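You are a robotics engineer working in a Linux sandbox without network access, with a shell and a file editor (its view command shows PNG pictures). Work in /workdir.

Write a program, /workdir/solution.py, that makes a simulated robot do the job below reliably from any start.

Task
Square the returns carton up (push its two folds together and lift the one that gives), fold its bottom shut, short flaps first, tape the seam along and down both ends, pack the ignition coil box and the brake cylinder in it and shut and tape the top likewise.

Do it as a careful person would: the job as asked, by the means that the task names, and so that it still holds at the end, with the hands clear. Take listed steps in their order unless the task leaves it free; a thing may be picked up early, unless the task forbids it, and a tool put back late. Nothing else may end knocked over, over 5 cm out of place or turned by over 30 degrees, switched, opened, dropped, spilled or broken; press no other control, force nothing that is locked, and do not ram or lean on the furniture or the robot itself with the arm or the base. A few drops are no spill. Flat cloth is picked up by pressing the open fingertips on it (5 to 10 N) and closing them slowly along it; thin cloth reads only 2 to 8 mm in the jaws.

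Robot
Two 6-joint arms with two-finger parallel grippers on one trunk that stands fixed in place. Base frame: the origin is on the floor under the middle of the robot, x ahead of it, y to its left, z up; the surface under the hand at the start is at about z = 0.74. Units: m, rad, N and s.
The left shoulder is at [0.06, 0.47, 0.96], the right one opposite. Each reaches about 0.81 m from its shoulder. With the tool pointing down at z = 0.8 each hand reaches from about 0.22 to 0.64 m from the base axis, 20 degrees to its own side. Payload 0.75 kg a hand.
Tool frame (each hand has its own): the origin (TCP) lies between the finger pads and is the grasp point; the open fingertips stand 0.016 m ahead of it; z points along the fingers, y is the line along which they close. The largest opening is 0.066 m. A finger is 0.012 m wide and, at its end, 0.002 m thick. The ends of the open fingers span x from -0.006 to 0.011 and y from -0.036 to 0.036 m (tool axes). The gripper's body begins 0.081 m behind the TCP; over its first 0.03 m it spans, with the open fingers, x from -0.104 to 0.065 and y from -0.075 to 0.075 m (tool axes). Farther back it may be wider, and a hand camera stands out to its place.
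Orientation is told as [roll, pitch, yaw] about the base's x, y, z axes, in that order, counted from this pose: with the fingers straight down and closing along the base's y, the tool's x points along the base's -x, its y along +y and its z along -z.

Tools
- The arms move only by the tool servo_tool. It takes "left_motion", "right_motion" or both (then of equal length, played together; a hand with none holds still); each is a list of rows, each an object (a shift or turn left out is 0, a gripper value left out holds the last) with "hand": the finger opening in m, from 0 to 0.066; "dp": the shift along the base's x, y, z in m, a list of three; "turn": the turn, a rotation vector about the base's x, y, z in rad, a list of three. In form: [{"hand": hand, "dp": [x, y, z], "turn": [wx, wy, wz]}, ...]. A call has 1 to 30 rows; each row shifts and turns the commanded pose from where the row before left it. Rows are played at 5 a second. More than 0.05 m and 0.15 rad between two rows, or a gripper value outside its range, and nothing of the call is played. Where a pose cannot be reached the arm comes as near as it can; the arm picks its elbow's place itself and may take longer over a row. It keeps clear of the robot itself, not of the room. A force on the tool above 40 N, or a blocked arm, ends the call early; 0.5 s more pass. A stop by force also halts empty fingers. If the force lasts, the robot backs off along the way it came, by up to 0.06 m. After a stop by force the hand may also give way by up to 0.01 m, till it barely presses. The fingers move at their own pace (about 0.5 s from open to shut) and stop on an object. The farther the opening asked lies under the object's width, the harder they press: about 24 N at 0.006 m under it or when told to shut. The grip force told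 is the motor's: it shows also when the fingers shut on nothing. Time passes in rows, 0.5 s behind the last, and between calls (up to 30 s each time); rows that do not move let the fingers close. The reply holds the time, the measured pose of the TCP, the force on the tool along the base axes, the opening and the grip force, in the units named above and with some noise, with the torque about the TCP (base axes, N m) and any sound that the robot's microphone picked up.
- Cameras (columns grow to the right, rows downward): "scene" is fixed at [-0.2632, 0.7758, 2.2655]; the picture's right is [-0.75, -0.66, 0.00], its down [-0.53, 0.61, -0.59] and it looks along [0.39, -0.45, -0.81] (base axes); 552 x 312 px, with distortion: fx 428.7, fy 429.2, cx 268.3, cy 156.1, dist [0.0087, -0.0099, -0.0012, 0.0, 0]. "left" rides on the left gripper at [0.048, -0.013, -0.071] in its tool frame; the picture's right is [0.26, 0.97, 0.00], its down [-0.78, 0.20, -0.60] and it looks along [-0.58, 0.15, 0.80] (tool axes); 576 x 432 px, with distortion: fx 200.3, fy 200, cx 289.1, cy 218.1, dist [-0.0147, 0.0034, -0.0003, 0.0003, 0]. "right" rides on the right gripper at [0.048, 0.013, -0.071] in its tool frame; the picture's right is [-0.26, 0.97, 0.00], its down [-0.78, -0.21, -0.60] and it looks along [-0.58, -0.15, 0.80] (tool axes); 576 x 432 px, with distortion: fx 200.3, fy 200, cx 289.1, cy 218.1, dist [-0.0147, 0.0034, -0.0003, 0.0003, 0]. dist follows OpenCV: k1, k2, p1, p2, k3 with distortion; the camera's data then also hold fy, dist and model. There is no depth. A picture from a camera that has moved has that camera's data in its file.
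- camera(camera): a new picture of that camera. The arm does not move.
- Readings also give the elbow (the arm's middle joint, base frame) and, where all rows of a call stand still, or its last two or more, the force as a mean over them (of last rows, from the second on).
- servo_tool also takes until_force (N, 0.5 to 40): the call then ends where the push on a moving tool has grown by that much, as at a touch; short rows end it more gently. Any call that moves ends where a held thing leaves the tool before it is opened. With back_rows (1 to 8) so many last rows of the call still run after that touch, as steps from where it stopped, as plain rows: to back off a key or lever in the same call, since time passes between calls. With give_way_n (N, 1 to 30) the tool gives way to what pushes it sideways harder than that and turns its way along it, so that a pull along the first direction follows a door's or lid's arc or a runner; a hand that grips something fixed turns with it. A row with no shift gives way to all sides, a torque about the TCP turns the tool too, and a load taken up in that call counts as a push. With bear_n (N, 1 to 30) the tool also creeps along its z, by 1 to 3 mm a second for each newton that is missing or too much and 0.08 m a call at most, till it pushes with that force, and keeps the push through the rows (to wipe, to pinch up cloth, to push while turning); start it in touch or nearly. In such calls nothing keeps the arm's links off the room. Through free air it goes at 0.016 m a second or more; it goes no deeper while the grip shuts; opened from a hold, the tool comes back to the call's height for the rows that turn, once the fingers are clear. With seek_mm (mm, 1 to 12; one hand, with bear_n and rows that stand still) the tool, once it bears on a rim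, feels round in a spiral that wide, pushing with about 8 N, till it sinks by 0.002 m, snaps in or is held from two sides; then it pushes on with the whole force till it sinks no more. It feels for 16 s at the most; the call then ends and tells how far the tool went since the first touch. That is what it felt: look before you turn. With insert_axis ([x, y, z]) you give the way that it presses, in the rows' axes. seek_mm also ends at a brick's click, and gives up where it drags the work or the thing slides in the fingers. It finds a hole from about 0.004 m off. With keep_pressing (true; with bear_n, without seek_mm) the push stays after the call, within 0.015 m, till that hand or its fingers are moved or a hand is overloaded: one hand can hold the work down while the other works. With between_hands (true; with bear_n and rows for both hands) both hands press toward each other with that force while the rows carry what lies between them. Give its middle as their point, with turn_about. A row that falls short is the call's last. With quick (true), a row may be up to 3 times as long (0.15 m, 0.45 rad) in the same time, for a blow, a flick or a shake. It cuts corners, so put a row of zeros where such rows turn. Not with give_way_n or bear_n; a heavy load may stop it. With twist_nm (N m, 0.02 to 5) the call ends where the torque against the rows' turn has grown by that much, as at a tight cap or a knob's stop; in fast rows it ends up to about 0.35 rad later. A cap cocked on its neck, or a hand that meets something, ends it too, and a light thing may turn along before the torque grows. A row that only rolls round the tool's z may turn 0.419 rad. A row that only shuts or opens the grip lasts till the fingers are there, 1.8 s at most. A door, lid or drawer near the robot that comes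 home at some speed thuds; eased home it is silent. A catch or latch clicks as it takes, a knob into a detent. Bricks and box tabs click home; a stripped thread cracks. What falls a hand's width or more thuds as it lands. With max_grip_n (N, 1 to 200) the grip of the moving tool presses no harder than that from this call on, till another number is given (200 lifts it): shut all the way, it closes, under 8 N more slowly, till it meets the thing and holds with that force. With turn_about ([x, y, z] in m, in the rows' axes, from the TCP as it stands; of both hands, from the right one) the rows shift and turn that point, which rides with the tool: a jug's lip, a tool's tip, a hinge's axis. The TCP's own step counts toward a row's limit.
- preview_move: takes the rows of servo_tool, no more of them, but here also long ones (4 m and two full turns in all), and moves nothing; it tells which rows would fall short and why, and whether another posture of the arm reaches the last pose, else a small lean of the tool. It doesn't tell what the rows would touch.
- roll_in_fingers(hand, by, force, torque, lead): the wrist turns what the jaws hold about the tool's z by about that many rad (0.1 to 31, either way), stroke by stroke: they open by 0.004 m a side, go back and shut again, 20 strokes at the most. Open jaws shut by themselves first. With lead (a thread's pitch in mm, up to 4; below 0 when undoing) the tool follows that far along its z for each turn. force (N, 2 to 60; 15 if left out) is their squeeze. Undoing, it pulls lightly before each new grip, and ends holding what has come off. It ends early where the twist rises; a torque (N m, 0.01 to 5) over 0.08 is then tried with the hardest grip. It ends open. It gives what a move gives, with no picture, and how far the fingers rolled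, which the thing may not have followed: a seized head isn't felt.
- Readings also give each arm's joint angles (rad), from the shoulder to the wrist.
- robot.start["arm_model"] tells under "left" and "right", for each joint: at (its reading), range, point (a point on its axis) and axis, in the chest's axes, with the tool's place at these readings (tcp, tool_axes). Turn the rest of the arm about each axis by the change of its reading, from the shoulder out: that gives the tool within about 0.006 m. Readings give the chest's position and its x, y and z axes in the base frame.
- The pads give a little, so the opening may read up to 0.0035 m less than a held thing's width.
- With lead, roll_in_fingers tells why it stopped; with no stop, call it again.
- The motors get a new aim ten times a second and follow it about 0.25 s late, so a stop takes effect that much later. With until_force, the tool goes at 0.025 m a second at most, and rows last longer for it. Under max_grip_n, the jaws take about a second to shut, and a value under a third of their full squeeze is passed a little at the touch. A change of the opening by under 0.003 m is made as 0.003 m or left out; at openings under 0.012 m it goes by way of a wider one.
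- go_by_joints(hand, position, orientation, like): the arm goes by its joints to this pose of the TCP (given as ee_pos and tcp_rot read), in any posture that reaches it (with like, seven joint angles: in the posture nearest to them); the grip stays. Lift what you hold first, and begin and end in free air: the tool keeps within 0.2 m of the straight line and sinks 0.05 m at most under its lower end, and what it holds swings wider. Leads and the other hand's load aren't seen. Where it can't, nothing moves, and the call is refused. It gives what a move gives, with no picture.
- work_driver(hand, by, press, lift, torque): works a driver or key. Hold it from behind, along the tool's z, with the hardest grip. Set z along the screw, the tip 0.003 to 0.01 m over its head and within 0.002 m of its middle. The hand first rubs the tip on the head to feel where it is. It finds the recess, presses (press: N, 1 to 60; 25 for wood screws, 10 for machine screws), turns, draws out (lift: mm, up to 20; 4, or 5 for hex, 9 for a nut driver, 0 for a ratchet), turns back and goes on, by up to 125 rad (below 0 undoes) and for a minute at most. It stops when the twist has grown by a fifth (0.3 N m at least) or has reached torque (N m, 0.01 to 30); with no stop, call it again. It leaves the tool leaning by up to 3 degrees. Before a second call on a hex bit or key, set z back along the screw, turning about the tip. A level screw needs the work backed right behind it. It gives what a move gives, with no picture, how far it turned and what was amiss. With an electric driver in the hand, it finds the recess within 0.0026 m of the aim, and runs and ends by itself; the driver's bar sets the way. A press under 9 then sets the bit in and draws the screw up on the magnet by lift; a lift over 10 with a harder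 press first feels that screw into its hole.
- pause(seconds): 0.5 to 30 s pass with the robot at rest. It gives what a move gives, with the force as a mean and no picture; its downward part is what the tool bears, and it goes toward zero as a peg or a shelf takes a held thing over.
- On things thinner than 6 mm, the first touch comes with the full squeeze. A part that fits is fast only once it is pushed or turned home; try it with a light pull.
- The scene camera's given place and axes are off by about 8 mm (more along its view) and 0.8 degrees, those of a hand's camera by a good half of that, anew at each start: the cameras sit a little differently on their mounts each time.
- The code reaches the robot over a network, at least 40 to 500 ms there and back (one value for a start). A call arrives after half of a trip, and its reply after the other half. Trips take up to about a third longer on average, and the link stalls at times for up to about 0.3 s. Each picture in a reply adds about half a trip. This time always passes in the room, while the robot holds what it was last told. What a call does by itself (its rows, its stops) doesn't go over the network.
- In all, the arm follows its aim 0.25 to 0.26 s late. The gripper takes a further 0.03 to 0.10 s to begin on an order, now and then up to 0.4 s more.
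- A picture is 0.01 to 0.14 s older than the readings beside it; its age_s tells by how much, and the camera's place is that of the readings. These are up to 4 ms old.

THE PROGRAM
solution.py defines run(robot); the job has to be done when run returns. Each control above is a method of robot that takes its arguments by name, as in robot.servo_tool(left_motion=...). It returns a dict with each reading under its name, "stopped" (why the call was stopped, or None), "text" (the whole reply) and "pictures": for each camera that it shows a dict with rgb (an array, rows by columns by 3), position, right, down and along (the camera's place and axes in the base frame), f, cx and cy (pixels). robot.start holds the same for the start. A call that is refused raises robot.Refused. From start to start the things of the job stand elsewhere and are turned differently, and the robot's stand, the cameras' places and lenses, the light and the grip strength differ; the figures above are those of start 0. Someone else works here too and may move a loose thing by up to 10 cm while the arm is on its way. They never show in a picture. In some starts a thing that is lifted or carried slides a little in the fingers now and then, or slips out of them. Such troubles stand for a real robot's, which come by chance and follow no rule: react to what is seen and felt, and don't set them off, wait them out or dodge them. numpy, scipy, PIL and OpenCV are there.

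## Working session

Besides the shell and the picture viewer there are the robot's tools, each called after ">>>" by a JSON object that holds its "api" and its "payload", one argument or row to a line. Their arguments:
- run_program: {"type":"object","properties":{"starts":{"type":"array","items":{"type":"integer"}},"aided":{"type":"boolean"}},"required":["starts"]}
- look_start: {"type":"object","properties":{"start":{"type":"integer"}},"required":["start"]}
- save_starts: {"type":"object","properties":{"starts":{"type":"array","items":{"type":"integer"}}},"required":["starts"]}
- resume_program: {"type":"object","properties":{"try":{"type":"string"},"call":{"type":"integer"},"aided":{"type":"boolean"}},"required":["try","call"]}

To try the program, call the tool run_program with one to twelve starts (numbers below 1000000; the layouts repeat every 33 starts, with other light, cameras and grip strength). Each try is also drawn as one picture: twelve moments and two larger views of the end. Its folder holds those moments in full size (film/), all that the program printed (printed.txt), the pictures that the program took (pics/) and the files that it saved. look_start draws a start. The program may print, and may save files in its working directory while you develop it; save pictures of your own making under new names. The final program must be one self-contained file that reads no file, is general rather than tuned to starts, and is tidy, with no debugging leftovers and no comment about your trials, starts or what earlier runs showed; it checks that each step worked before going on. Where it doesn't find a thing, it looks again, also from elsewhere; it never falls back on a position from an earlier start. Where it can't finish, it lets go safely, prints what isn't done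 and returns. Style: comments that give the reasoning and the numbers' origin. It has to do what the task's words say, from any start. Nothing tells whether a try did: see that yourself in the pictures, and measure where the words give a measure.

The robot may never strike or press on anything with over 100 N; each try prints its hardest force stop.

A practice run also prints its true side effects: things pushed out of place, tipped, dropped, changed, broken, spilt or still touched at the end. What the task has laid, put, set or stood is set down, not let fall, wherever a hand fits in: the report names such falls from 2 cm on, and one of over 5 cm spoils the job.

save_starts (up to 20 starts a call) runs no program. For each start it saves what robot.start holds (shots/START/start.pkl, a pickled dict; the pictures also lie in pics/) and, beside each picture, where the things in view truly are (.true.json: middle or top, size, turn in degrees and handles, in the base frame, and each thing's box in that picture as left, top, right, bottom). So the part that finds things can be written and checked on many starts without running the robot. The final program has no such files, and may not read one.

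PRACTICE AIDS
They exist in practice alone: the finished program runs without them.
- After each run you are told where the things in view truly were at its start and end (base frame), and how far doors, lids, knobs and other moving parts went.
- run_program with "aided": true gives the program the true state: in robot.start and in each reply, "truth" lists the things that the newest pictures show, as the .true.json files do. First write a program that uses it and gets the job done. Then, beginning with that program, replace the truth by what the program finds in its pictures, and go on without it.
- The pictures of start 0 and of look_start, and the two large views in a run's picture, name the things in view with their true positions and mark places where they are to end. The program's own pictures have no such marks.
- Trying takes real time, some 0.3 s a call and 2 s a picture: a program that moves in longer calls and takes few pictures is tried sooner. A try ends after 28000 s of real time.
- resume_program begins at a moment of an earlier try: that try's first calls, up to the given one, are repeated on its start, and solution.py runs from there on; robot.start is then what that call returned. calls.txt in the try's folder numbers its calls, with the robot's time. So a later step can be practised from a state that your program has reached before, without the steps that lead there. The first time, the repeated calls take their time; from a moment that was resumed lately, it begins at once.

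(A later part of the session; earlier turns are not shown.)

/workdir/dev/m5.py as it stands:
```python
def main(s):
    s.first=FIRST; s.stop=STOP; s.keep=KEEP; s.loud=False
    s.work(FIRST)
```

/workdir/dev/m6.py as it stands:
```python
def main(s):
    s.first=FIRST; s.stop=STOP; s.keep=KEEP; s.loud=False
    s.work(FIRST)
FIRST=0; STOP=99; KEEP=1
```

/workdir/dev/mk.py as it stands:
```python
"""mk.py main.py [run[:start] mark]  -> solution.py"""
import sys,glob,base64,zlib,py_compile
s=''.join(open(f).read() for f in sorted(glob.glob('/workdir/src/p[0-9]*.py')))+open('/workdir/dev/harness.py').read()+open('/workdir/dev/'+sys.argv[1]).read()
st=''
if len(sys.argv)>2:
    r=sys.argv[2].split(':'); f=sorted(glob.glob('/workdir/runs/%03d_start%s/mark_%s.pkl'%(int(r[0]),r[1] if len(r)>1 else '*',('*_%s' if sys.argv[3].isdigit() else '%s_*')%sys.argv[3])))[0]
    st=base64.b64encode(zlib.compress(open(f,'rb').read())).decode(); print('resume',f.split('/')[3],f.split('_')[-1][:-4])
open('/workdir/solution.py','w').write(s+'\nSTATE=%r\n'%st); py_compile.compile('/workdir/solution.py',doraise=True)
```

```bash
cd /workdir; awk '/square_up #217/,/square_up #245/' runs/096_start16/loud.txt | grep -E 'open_flat|fingertips|touch' | sed -E 's/w0 //g; s/square_up>//' | cut -c1-190; grep -E 'open_flat [LR]' runs/096_start30/loud.txt | sed -E 's/w0 //g; s/square_up>//' | cut -c1-190 | head -8;  grep calib runs/096_start16/log.txt | cut -c1-400
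```

```text
#224 fingertips_down>travel L(369,111,790) e-1,1,-2 F1,1,3 l(351,7,749) W2 b:l0,f0,b0 t:l0,f0,b0
#225 fingertips_down>travel R(289,-344,794) e-1,-1,2 F2,0,3 l(351,7,749) W2 b:l0,f0,b0 t:l0,f0,b0
#226 open_flat>fingertips_down L(370,106,760) e1,0,2 F-3,4,3 R(290,-339,759) e0,0,1 F-3,-1,4 l(351,7,749) W2 b:l0,f0,b0 t:l0,f0,b0
#227 fingertips_down>touch L(370,106,757) e1,0,1 F-4,4,4 R(290,-339,756) e0,0,1 F-3,-1,4 l(351,7,749) W2 b:l0,f0,b0 t:l0,f0,b0
#228 fingertips_down>touch L(370,107,755) e1,0,2 F-7,7,9 R(290,-340,753) e0,0,0 F-4,-1,4 l(351,7,749) W2 b:l0,f0,b0 t:l0,f0,b0
#229 fingertips_down>touch L(369,106,755) e0,0,4 F-7,8,13 R(291,-339,752) e1,0,1 F-6,-4,10 l(351,7,749) W2 b:l0,f0,b0 t:l0,f0,b0
#230 fingertips_down>touch L(370,106,756) e2,-1,7 F-10,12,18 R(291,-339,752) e1,0,3 F-10,-10,25 l(351,7,749) W2 b:l0,f0,b0 t:l0,f0,b0
#231 fingertips_down>touch R(291,-339,751) e1,0,6 F-13,-13,33 l(351,7,749) W2 b:l0,f0,b0 t:l0,f0,b0
#232 open_flat L(370,106,756) e2,3,-1 F-4,6,7 R(291,-335,760) e0,0,0 F3,0,-7 l(351,7,749) W2 b:l0,f0,b0 t:l0,f0,b0
#233 open_flat L(366,95,758) e-1,-4,2 F-4,4,4 R(292,-330,760) e1,1,0 F-1,-3,-4 l(351,4,749) W2 b:l0,f0,b0 t:l0,f0,b0
#234 open_flat L(367,94,758) e-1,-4,2 F-3,9,3 R(293,-330,760) e1,1,1 F-4,-4,0 l(352,4,749) W2 b:l0,f0,b0 t:l0,f0,b0
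#235 open_flat L(370,93,759) e2,-5,4 F-2,16,3 R(293,-329,763) e1,2,0 F2,-13,-1 l(354,4,751) W3.2 b:l0,f0,b0 t:l0,f0,b0
#236 open_flat L(370,93,760) e3,-5,4 F-2,16,4 R(294,-328,790) e2,0,1 F3,-12,-10 l(355,5,761) W7.6 b:l-1,f2,b4 t:l0,f0,b0
#237 open_flat L(357,79,761) e-11,-19,6 F-3,1,2 R(292,-309,831) e-2,7,5 F-1,0,-4 l(343,-14,749) W2 b:l-1,f1,b0 t:l0,f0,b0
#238 open_flat L(364,86,761) e-3,-12,6 F-1,0,3 R(299,-291,864) e0,2,1 F-1,-1,-5 l(343,-14,749) W2 b:l-1,f1,b0 t:l0,f0,b0
#239 open_flat L(365,88,759) e-2,-11,4 F0,-2,0 R(305,-260,893) e1,1,0 F0,0,-4 l(343,-14,749) W2 b:l-1,f1,b0 t:l0,f0,b0
#240 open_flat L(367,90,759) e0,-9,3 F1,-1,0 R(311,-220,913) e0,1,0 F-4,-3,0 l(343,-14,749) W2 b:l-1,f1,b0 t:l0,f0,b0
#241 open_flat L(367,90,758) e-1,-8,3 F0,-1,1 R(319,-178,924) e1,1,1 F-5,-3,0 l(343,-14,749) W2 b:l-1,f1,b0 t:l0,f0,b0
#242 open_flat R(320,-178,924) e2,1,0 F-3,-4,1 l(343,-14,749) W2 b:l-1,f1,b0 t:l0,f0,b0
#243 open_flat R(296,-312,828) e1,0,-1 F2,0,3 l(343,-14,749) W2 b:l-1,f1,b0 t:l0,f0,b0
#244 open_flat L(373,136,765) e-1,-2,0 F5,-5,-6 R(290,-351,840) e2,1,0 F5,1,-5 l(343,-14,749) W2 b:l-1,f1,b0 t:l0,f0,b0
#245 open_flat L(377,136,844) e3,-2,-1 F0,0,-4 R(289,-352,919) e0,-1,-1 F0,1,-4 l(343,-14,749) W2 b:l-1,f1,b0 t:l0,f0,b0
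#158 open_flat L(346,61,753) e4,2,0 F-4,8,6 R(341,-385,761) e0,1,1 F3,1,-6 l(339,-49,749) W2 b:l0,f0,b0 t:l0,f0,b0
#163 open_flat L(339,51,755) e-3,-4,2 F-3,5,4 R(341,-381,761) e0,0,1 F-4,1,3 l(339,-50,749) W2 b:l0,f0,b0 t:l0,f0,b0
#164 open_flat L(340,50,755) e-2,-5,3 F-3,9,2 R(342,-381,761) e1,0,1 F-6,-4,3 l(340,-50,749) W2 b:l0,f0,b0 t:l0,f0,b0
#165 open_flat L(343,50,757) e1,-5,5 F-4,17,3 R(341,-381,762) e0,0,-1 F3,-12,-5 l(342,-50,751) W2.7 b:l0,f0,b0 t:l0,f0,b0
#166 open_flat L(344,49,758) e2,-6,6 F-4,14,2 R(344,-379,788) e3,-1,-2 F4,-12,-5 l(343,-49,765) W11.6 b:l0,f0,b0 t:l0,f0,b0
#167 open_flat L(346,49,758) e4,-6,5 F1,6,-1 R(345,-368,824) e4,-2,-2 F2,-7,-5 l(345,-43,782) W24.3 b:l0,f0,b0 t:l0,f0,b0
#168 open_flat L(346,50,756) e4,-4,4 F1,4,1 R(346,-345,861) e5,-3,-3 F0,-4,-4 l(345,-31,799) W38.6 b:l0,f0,b0 t:l0,f0,b0
#169 open_flat L(344,51,754) e2,-3,1 F0,2,1 R(346,-312,890) e5,-3,-3 F-1,-4,-2 l(345,-15,813) W53.3 b:l0,f0,b0 t:l0,f0,b0
calib [(33, 34), (19, 21), (26, 27), (20, 22), (26, 26), (44, 47), (45, 53), (46, 46), (19, 22), (45, 46), (49, 58), (42, 42), (26, 35), (18, 19), (23, 23), (23, 26), (15, 15), (35, 36), (25, 29), (24, 26)] [ 0.26   -0.1401  5.3688] [  1  -7   3  16   3 -75   1  -2   1  -1   0   0  -3  -4  -4  -3  -5   2] [ 10   1   7 -57  13  -6  -1   2   0   0   0   2   1   2  -3   2  -4   0]
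calib [(67, 68), (16, 19), (76, 78), (18, 18), (24, 25), (24, 28), (32, 32), (36, 37), (51, 55), (49, 52), (45, 54), (36, 39), (30, 31), (17, 17), (15, 15), (33, 37), (45, 55), (31, 38), (22, 22), (33, 34)] [ 0.2614 -0.1414  5.1336] [  0  -6   2  15   2 -80   1  -2   2  -1  -1   0  -2  -3  -3  -1  -5   2] [  7   2   6 -57  13  -6  -1   2   0   0   0   1   1   3  -3   2  -4   0]
```

View /workdir/runs/096_start16/film.png

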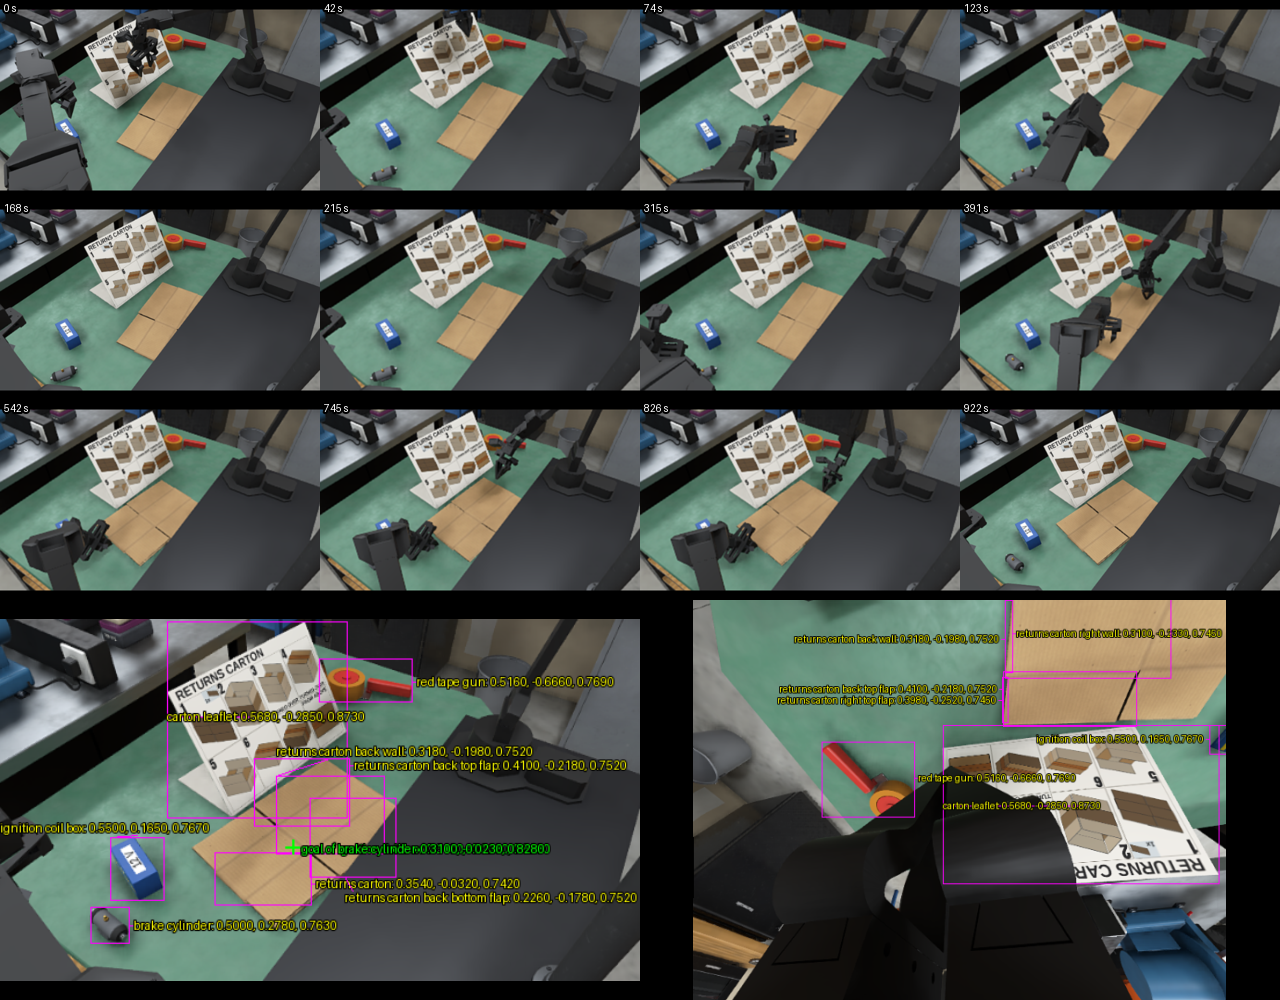

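```bash
cd /workdir; wc -l src/*; cat dev/go.sh
```

```text
  358 src/p1_arm.py
  280 src/p2_eye.py
  159 src/p3_things.py
  251 src/p4_place.py
  199 src/p5_tube.py
   85 src/p6_flaps.py
  237 src/p7_gun.py
  148 src/p8_parts.py
  176 src/p9_job.py
 1893 total
#!/bin/bash
# go.sh first stop [run:start mark|call] : builds the whole job from stage 'first' (resumed from that run's mark) to stage 'stop'
cd /workdir/dev; (cat m5.py; echo "FIRST=$1; STOP=$2; KEEP=${KEEP:-1}") > m6.py
python3 mk.py m6.py $3 $4
```

```bash
cd /workdir; cat src/p7_gun.py
```

```text
# ---------------------------------------------------------------------------------------------- the tape gun

def held(grasp):
    """The gun's frame in the tool's axes. It pivots about the line of the jaws (0: along the fingers), may lie
    shifted along its x and z, and has about 6 degrees of swing either way between the fingers."""
    pivot, x, z, swing = grasp
    R = about(Y, pivot) @ frame(-X, Z) @ about(Z, swing)
    return -R @ V(x, 0, z), R


# Only with the gun pivoted this far does the arm reach both end walls.
PIVOT = 39

# Ways of the roller's middle: y and z from the middle of the top, the slope of the handle, the push in y and z, and
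# the swing that this push gives the gun. The roller touches the top at z = 0.014 and the end walls at y = 0.136;
# tape sticks from about 5 N on. The push is taken off before each corner, or the roller would jump there.
TACK = [(-.075, .03, 72, 0, 0, 0), (-.075, .014, 72, 0, -9, 0), (-.11, .014, 72, -2, -9, 3), (-.143, .014, 72, 0, 0, 0),
        (-.141, -.012, 72, 0, 0, 0), (-.138, -.022, 72, 3, -3, 0)]
UP_LEFT_WALL = [(.136, -.04, 95, -6, 0, 8), (.136, -.022, 94, -6, 2, 8), (.136, -.005, 92, -6, 2, 8)]
HARDER = V(0, 0, 0, -1.5, 0, 1)
# The handle sinks on the way, since the blade would else meet the right edge and cut too soon.
ALONG_SEAM = [(.136, -.002, 88, -3, 2, 2), (.136, .016, 85, -2, 2, 2), (.126, .025, 80, -3, 1, 2), (.11, .023, 78, -3, 0, 2),
              (.11, .014, 78, -3, -9, 2), (.03, .014, 70, -3, -9, 3), (-.04, .014, 62, -3, -9, 5),
              (-.09, .014, 48, -3, -8, 6), (-.113, .014, 38, -3, -6, 6), (-.114, .015, 37, -2, -1, 1),
              (-.136, .018, 36, -1, 0, 0), (-.146, .006, 35, 0, 0, 0), (-.143, -.011, 35, 0, 0, 0)]
DOWN_RIGHT_WALL = [(-.137, -.011, 35, 5, 0, 0), (-.137, -.011, 35, 8, 0, -3), (-.137, -.011, 35, 10, 0, -6),
                   (-.137, -.03, 35, 10, -3, -6), (-.137, -.05, 35, 10, -3, -6)]


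class Gun(Flaps):

    tilt = PIVOT + 9

    def set_grasp(self, grasp):
        self.grasp, (p, R) = grasp, held(grasp)
        balls = V((-.04, 0, 0, .022), (.05, 0, 0, .03), (*ROLL, .058), (.19, -.015, 0, .035), (*ROLLER, .028))
        self.load[RIGHT] = np.c_[p + balls[:, :3] @ R.T, balls[:, 3]]
        self.nose[RIGHT], self.burden[RIGHT] = p + R @ ROLLER, (4.5 * Z, p + R @ V(.11, .01, 0))

    def see_grasp(self):
        """Measures how the gun sits, in its hand's own picture and in one taken by the other hand."""
        def solids(grasp):
            return placed(chain(self.pose(RIGHT), held(grasp)), GUN)

        self.travel(RIGHT, self.gun_at(-.075, .12, 72))
        p, R = chain(self.pose(RIGHT), held(self.grasp))
        views = [self.picture(RIGHT), self.look(LEFT, p + R @ ROLL, 80, 35, .25)]
        views[0].hidden, views[1].hidden = [], self.hiding(LEFT, loads=False)
        match = Match(views, self.gun.colours, 2)
        grasp, _ = match.best(solids, self.grasp, V(6, .01, .006, 4), V(24, 0, 0, 0))
        LOG('  see_grasp', np.round(grasp * V(1, 1e3, 1e3, 1), 1), round(match.covered(solids(grasp)).mean(), 2)); self.guntell()
        if match.covered(solids(grasp)).mean() < .3:
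            raise Trouble('the tape gun does not sit in the hand as it should')
        self.set_grasp(grasp * V(1, 1, 1, 0))

    def see_gun(self):
        self.see_thing(RIGHT, self.gun, [GUN_AREA, (V(.5, -.4, 0), (.3, .45, 180))], rolls=(0, 180))

    def take_gun(self):
        """Takes the handle from behind and above, more steeply if that is easier on the wrist."""
        self.park(LEFT)
        self.see_gun()
        if self.gun_place is None:
            self.gun_place = self.home_for_gun()
        side = 1 if self.gun.roll == 0 else -1
        grasps = [V(-pivot * side, .008, .008 * side, 0) for pivot in (65, 75, 55)]
        poses = [chain(self.gun.pose(), inverse(held(grasp))) for grasp in grasps]
        grasp, pose = max(zip(grasps, poses), key=lambda pair: min(self.arm[RIGHT].spare(pair[1]), .018))
        self.travel(RIGHT, shifted(pose, Z * .09), .05)
        self.to({RIGHT: shifted(pose, Z * .045)}, .015, free=True)
        self.still_there(RIGHT, self.gun)
        self.to({RIGHT: shifted(pose, Z * .005)}, .01, free=True)
        self.to({RIGHT: pose}, .003, free=True)
        self.settle([RIGHT], .003)
        self.grip({RIGHT: 0}, 5)
        if not .015 < self.width(RIGHT) < .027:  # the handle is 22 mm thick
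            self.grip({RIGHT: .05})
            raise Trouble('the tape gun is not between the fingers')
        self.holding.add(RIGHT)
        del self.things[self.gun.name]
        self.by({RIGHT: Z * .12}, .012)
        self.set_grasp(V(-10, *grasp[1:]))

    def hang_gun(self):
        """Leans the hand back, which undoes the pivoting."""
        self.through({RIGHT: [(V(.4, -.61, 1.08), about(Y, -lean) @ DOWN) for lean in (self.grasp[0], -20)]}, .012)
        self.set_grasp(V(10, 0, 0, 0))

    def tilt_gun(self):
        """The gun's weight pivots it in the jaws as the hand leans. In the full grip it would go by jerks and end
        21 to 49 degrees from straight down; eased to 10 N it ends 7 to 10 degrees from it."""
        def pose(angle):
            return V(.5, -.58, np.interp(angle, (25, 40, 70), (1.06, 1.08, 1.22))), about(Y, -angle) @ DOWN

        self.to({RIGHT: pose(20)}, .012)
        self.grip({RIGHT: 0}, max_grip_n=10)
        self.through({RIGHT: [pose(angle) for angle in np.linspace(20, self.tilt, 4)]}, .006)
        self.hold([RIGHT], 5)
        self.grip({RIGHT: 0}, max_grip_n=200)
        self.set_grasp(V(PIVOT, 0, -.008, 0))
        self.gun_aside()

    def gun_aside(self):
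        self.travel(RIGHT, (V(.45, -.55, 1.15), about(Y, -self.grasp[0]) @ DOWN))

    def way_home(self, spot):
        """Poses that lay the gun down: its front is drawn back over the table, 2 cm for each cm that the hand sinks,
        so that it cannot jam. Only once it lies flatter than 45 degrees does the hand rise upright."""
        shift = np.clip(.52 - norm(spot[:2] - self.arm[RIGHT].shoulder[:2]), -.14, .04)
        places = (shift + .1, .33, 55), (shift + .1, .275, 55), (shift - .06, .19, 55), (shift / 2 - .03, .115, 44), (.004, .037, 25)
        return [chain(on_table(*spot), (V(x, 0, z), about(Y, -lean) @ DOWN)) for x, z, lean in places]

    def home_for_gun(self):
        """Where it lies, but turned a little about its middle if it points straight away from the shoulder: laying
        it down there would take the wrist through straight."""
        def spare(spot):
            way = self.way_home(spot)
            return min(self.arm[RIGHT].spare(between(a, b, share)) for a, b in zip(way, way[1:]) for share in np.linspace(0, 1, 9))

        middle, yaw = self.gun.box()[0], self.gun.spot[2]
        spots = [V(*(middle - self.gun.bounds[0][0] * heading(yaw + a, 0))[:2], yaw + a) for a in (0, 5, -5, 10, -10, 14, -14)]
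        return max(spots, key=lambda spot: min(spare(spot), .017))

    def put_gun_back(self):
        self.hang_gun()
        way = self.way_home(self.gun_place)
        self.through({RIGHT: way[:2]}, .012, free=True)
        self.through({RIGHT: way[2:]}, .008, push={RIGHT: 0 * Z})
        self.burden[RIGHT] = 0 * Z, 0 * Z
        self.settle([RIGHT], .003)
        self.by({RIGHT: -.008 * Z}, .004)
        self.let_go(RIGHT)
        self.grip({RIGHT: .05}, 4)
        self.by({RIGHT: Z * .09}, .015, free=True)
        self.gun.spot, self.gun.roll = self.gun_place, 0
        self.things[self.gun.name] = self.gun.box()

    def gun_at(self, y, z, slope, swing=0):
        """The tool's pose with the roller's middle here over the seam, and the handle rising at this slope."""
        R = frame(X, heading(90, -slope))
        grasp = self.grasp + V(0, 0, 0, swing)
        return chain(chain(self.top(), (V(0, y, z) - R @ ROLLER, R)), inverse(held(grasp)))

    def roll(self, rows, until=None):
        """Takes the roller along the rows, or till that sound: tape rips off the roll and snaps when it parts.
        After a mishap the tape is torn off while the left hand still holds the carton down."""
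        for y, z, slope, sideways, upward, swing in rows:
            self.heard = ''
            try:
                self.to({RIGHT: self.gun_at(y, z, slope, swing)}, .005, push={RIGHT: self.top()[1] @ V(0, sideways, upward)})
            except Trouble:
                self.press({LEFT: -15 * Z})
                self.fly((1.2 * y, z + .01, slope), (1.2 * y, .04, np.clip(slope, 60, 80)), (-.21, .08, 65))
                raise
            if until and until in self.heard:
                return True

    def fly(self, *places):
        self.through({RIGHT: [self.gun_at(*place) for place in places]}, .015, free=True)

    def lift_left(self):
        self.press({LEFT: -2 * Z})
        self.by({LEFT: V(0, .015, .06)}, .01, free=True)

    def tack(self):
        """A short piece of tape keeps the flaps shut, so that the left hand can leave the seam."""
        self.hold_flaps()
        self.fly((-.075, .04, 72))
        self.roll(TACK, until='snap')
        self.fly((-.16, 0, 72), (-.17, .08, 72))
        self.lift_left()

    def tape_seam(self):
        """One strip from 5 cm down the left wall over the top to 5 cm down the right wall, where the handle is
        raised till the blade cuts."""
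        self.anchor()
        self.fly((.1, .06, 76), (.16, .035, 80), (.16, -.04, 93))
        self.roll([(.138, -.04, 95, -3, 0, 2)])
        for more in np.arange(4)[:, None] * HARDER:
            if self.roll(UP_LEFT_WALL[:1] + more, until='rip'):
                break
        else:
            raise Trouble('the tape does not stick')
        self.roll([*(UP_LEFT_WALL[1:] + more), *ALONG_SEAM, *DOWN_RIGHT_WALL])
        self.roll([(-.137, -.05, slope, 9, 0, -6) for slope in (48, 55, 62)], until='snap')
        self.fly((-.15, -.05, 55), (-.19, -.02, 60), (-.21, .08, 65))
        self.lift_left()

    def reach_to_spare(self, spot, grasp=V(PIVOT, 0, -.008, 0)):
        """For taping the carton at this spot, and for carrying it there and away."""
        trial = copy.copy(self)
        trial.carton, trial.grasp = copy.deepcopy(self.carton), grasp
        trial.carton.state[[0, 1, 3]] = spot
        poses = [(RIGHT, trial.gun_at(*row[:3], row[5])) for row in [*(UP_LEFT_WALL + HARDER), *ALONG_SEAM, *DOWN_RIGHT_WALL][::2]]
        poses += [(RIGHT, trial.gun_at(.16, -.04, 93)), (LEFT, trial.on_seam(.08)), (LEFT, trial.on_near_flap(.04))]
        for out in (0, .05):
            poses += end_holds(trial.carton.pose()[0], spot[2], 0, 12, out).items()
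        return min(self.arm[h].spare(pose) for h, pose in poses)

    def taping_spot(self):
        """The spot on the table and before the leaflet that leaves the arms the most reach to spare."""
        room = stack([*DECK, *(box for box in self.things.values() if not self.in_carton(box[0]))])

        def score(spot):
            points, spare = outline_points((*on_table(*spot), V(EDGE, END, 0))), self.reach_to_spare(spot)
            if spare < 0:
                return spare
            holds = end_holds(V(*spot[:2], self.carton.state[2]), spot[2], 0, 12, .04)
            return min(spare, box_distance(points, room).min(), points[:, 0].min() + .02 - self.table.near_edge(),
                       self.gap(RIGHT, self.arm[RIGHT].joints(holds[RIGHT]), 0, room) + .015)

        spots = itertools.product(np.arange(.32, .41, .015), np.arange(-.21, -.15, .01), range(3, 19, 3))
        return max(map(np.array, spots), key=score)

    def tape_gaps(self):
        """The stretches with two neighbouring points where no picture shows tape on both sides of the middle. Tape
        is yellower than the board beside it, but not where it glares, hence the many directions."""
        p, R = self.top()
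        stretches = {'along the seam': (Z, [(0, y, .002) for y in np.linspace(-.115, .115, 24)])}
        for h, side in SIDE.items():
            stretches[f'down the {h} end'] = side * Y, [(0, side * END, -z) for z in (.012, .02, .028, .036)]
        taped = {name: np.zeros((2, len(points)), bool) for name, (_, points) in stretches.items()}
        for (turned, elevation, y), h in itertools.product(((95, 35, .1), (110, 65, .04), (40, 62, 0), (60, 40, .08)), SIDE):
            view = self.look(h, p + R @ Y * y * SIDE[h], 180 - turned * SIDE[h], elevation, .3)
            self.park(h)
            for name, (normal, points) in stretches.items():
                across = p + (V(*points) + V(-.05, -.008, .008, .05)[:, None, None] * X) @ R.T
                yellow, shown = view.at(view.yellow, across), view.at(view.gains(cardboard, 1), across) != 0
                if unit(view.pose[0] - across[1].mean(0)) @ R @ normal > .25:
                    taped[name] |= shown[1:3] & shown[::3] & (yellow[1:3] - yellow[::3] > .2)
            LOG('  tape', *(''.join('.:#'[int(b)] for b in t.sum(0)) for t in taped.values()))
            gaps = [name for name, found in taped.items() if not (found[:, 1:] | found[:, :-1]).all()]
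            if not gaps:
                break
        return gaps
```

```bash
cd /workdir; cat src/p9_job.py
```

```text
# ---------------------------------------------------------------------------------------------- the job

class Job(Parts):
    """Each step looks at its work and either finds it done (True) or does the next thing to it."""

    def persist(self, step, *arguments, tries=5):
        troubles = []
        for _ in range(tries):
            try:
                if step(*arguments):
                    return
            except Trouble as trouble:
                troubles.append(str(trouble))
                LOG('!! TROUBLE', step.__name__, trouble)
                self.retreat()
                if troubles.count(str(trouble)) == 3:
                    break
        raise GiveUp(troubles[-1] if troubles else 'it does not come out right')

    def get_bearings(self, leans):
        self.find_flat_carton(next(leans))
        self.survey(self.calibrate())
        return True

    def middle_spot(self):
        """Where both arms reach all of the standing carton alike."""
        return V(max(.335, self.table.near_edge() + .08), 0, 0)

    def clear_table(self, part):
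        """Gets the part out of the way of the flat carton and of the left hand, which takes the carton low down."""
        self.see_thing(LEFT, part, [PARTS_AREA])
        flats = [(*carton.pose(), V(.16, .235, .1)) for carton in (self.carton, Carton(*self.flat_spot()))]
        lane = block((0, -1, 0), (self.middle_spot()[0] + .115, .35, 1))
        if box_distance(outline_points(part.box()), stack([lane, flats[1]])).min() > -.008:
            return True
        self.move_aside(part, stack([lane, *flats]))

    def square_up(self, heights):
        fold = self.see_carton(*(self.carton.but(fold=angle) for angle in (2, 25, 48, 70, 88, 105))).state[4]
        if fold > 80:
            return True
        spot = self.flat_spot()
        if fold > 45 or fold > 12 and self.stands_at(spot, .07):
            self.overfold()
        elif fold <= 12 and self.stands_at(spot, .018):
            self.carton.state[4] = 2
            self.open_flat(next(heights))
        else:
            self.drag_flat(spot)

    def stand_up(self, shut):
        """Stands the carton with an open end up. The bottom's flaps are those that faced the robot at the start."""
        spot = self.carton.state[[0, 1, 3]]
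        c = self.see_carton(self.carton, *(Carton(*spot, False, 90, *ends) for ends in {(shut, 0), (0, shut)}))
        if c.standing and c.state[9:].max() < 45:
            return True
        self.carry(self.middle_spot(), -180 if c.standing else 90)

    def long_flaps(self, *angles):
        c = self.see_carton(self.carton, *(self.carton.but(long=angle) for angle in angles))
        return c.state[[9 + FAR, 9 + NEAR]]

    def crease_flaps(self):
        """Long flaps that stay upright have jammed on the short ones, which are then folded anew."""
        angles = self.long_flaps(-27, 0, 25, 40, 54)
        if angles.min() > 46:
            return True
        if not self.stands_at(self.middle_spot(), .035):
            return self.carry(self.middle_spot())
        if angles.max() < 15:
            self.fold_short_flaps()
            if self.see_carton(self.carton, self.carton.but(short=0)).state[[9 + R_END, 9 + L_END]].min() < 75:
                return False
        self.fold_long_flaps()

    def spread_flaps(self):
        return self.long_flaps(0, -14, -27).max() < -16 or self.fold_long_flaps(-1)

    def pack(self, part, y, limit):
        """The parts lie crosswise near the middle, where the short flaps swing past them."""
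        p, R = self.see_carton().pose()
        if self.see_packed(part):
            if abs((part.pose()[0] - p) @ R[:, 1]) + abs(part.pose()[1][:, 0] @ R[:, 1]) * part.bounds[2][0] < limit:
                return True
        else:
            self.see_thing(LEFT, part, [PARTS_AREA])
        plan = self.plan(part, [(0, V(*(p + R @ V(x, y, 0))[:2], self.carton.state[3])) for x in (-.013, .013)])
        if plan:
            self.move_part(part, *plan)
        elif self.in_carton(part.spot):
            return True
        else:
            self.move_aside(part, stack([(p, R, V(.17, .17, .2))]))

    def place_for_taping(self, spot):
        now = self.see_carton().state[[0, 1, 3]]
        return self.stands_at(spot, .03) and self.reach_to_spare(now) > self.reach_to_spare(spot) / 2 or self.carry(spot)

    def ready_gun(self):
        """Brings the gun's pivot into the range in which the arm reaches and the jaws hold it stiffly."""
        if RIGHT not in self.holding:
            self.take_gun()
            self.tilt_gun()
        self.see_grasp()
        off = self.grasp[0] - PIVOT
        if off < 10 and self.reach_to_spare(self.carton.state[[0, 1, 3]], self.grasp) > 0:
            return True
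        self.gun_aside()
        self.tilt = np.clip(self.tilt - off, 40, 70)
        self.tilt_gun()

    def lay_strip(self):
        if RIGHT in self.holding:
            self.gun_aside()
        shut = self.long_flaps(54, 90).min() > 80
        if self.reach_to_spare(self.carton.state[[0, 1, 3]]) < 0:
            return True
        self.persist(self.ready_gun)
        if not shut:
            return self.tack()
        self.tape_seam()
        return True

    def return_gun(self):
        if RIGHT not in self.holding:
            self.see_gun()
            if self.gun.roll == 0 and (abs(self.gun.spot - self.gun_place) < V(.025, .025, 12)).all():
                return True
            self.take_gun()
            self.tilt_gun()
        self.park(LEFT)
        self.put_gun_back()

    def seal(self):
        """Shuts and tapes the end that is up."""
        if RIGHT in self.holding:
            self.persist(self.return_gun)
        if self.carton.state[9:].min() > 80 and self.long_flaps(54, 90).min() > 80:
            if not self.tape_gaps():
                return True
        else:
            self.persist(self.crease_flaps, tries=6)
        self.persist(self.place_for_taping, self.taping_spot())
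        self.persist(self.lay_strip, tries=7)
        self.persist(self.return_gun)

    def steps(self):
        """What is to be done, the step that does it, its arguments, and how often it may look and act."""
        return [('finding the things', self.get_bearings, [itertools.cycle((0, -15, 15))], 3),
                ('making room beside the carton', self.clear_table, [self.coil], 7),
                ('making room beside the carton', self.clear_table, [self.brake], 7),
                ('squaring the carton', self.square_up, [itertools.cycle((.0084, .0074, .0094))], 12),
                ('standing it bottom up', self.stand_up, [0], 4),
                ('shutting and taping the bottom', self.seal, [], 4),
                ('turning it upright', self.stand_up, [90], 5),
                ('spreading the top flaps', self.spread_flaps, [], 4),
                ('packing the brake cylinder', self.pack, [self.brake, -.04, .056], 8),
                ('packing the ignition coil box', self.pack, [self.coil, .015, .023], 8),
                ('shutting and taping the top', self.seal, [], 4)]

    def work(self, first=0):
        steps = self.steps()
        for i, (name, step, arguments, tries) in list(enumerate(steps))[first:]:
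            self.stage(i, name)
            try:
                self.persist(step, *arguments, tries=tries)
            except GiveUp as trouble:
                print(f'Stopped, since {trouble}. Not done:', ', '.join(dict.fromkeys(entry[0] for entry in steps[i:])))
                break
        self.stage(len(steps), 'end')
        with contextlib.suppress(Trouble):
            if RIGHT in self.holding:
                self.put_gun_back()
            self.park(*SIDE)
```

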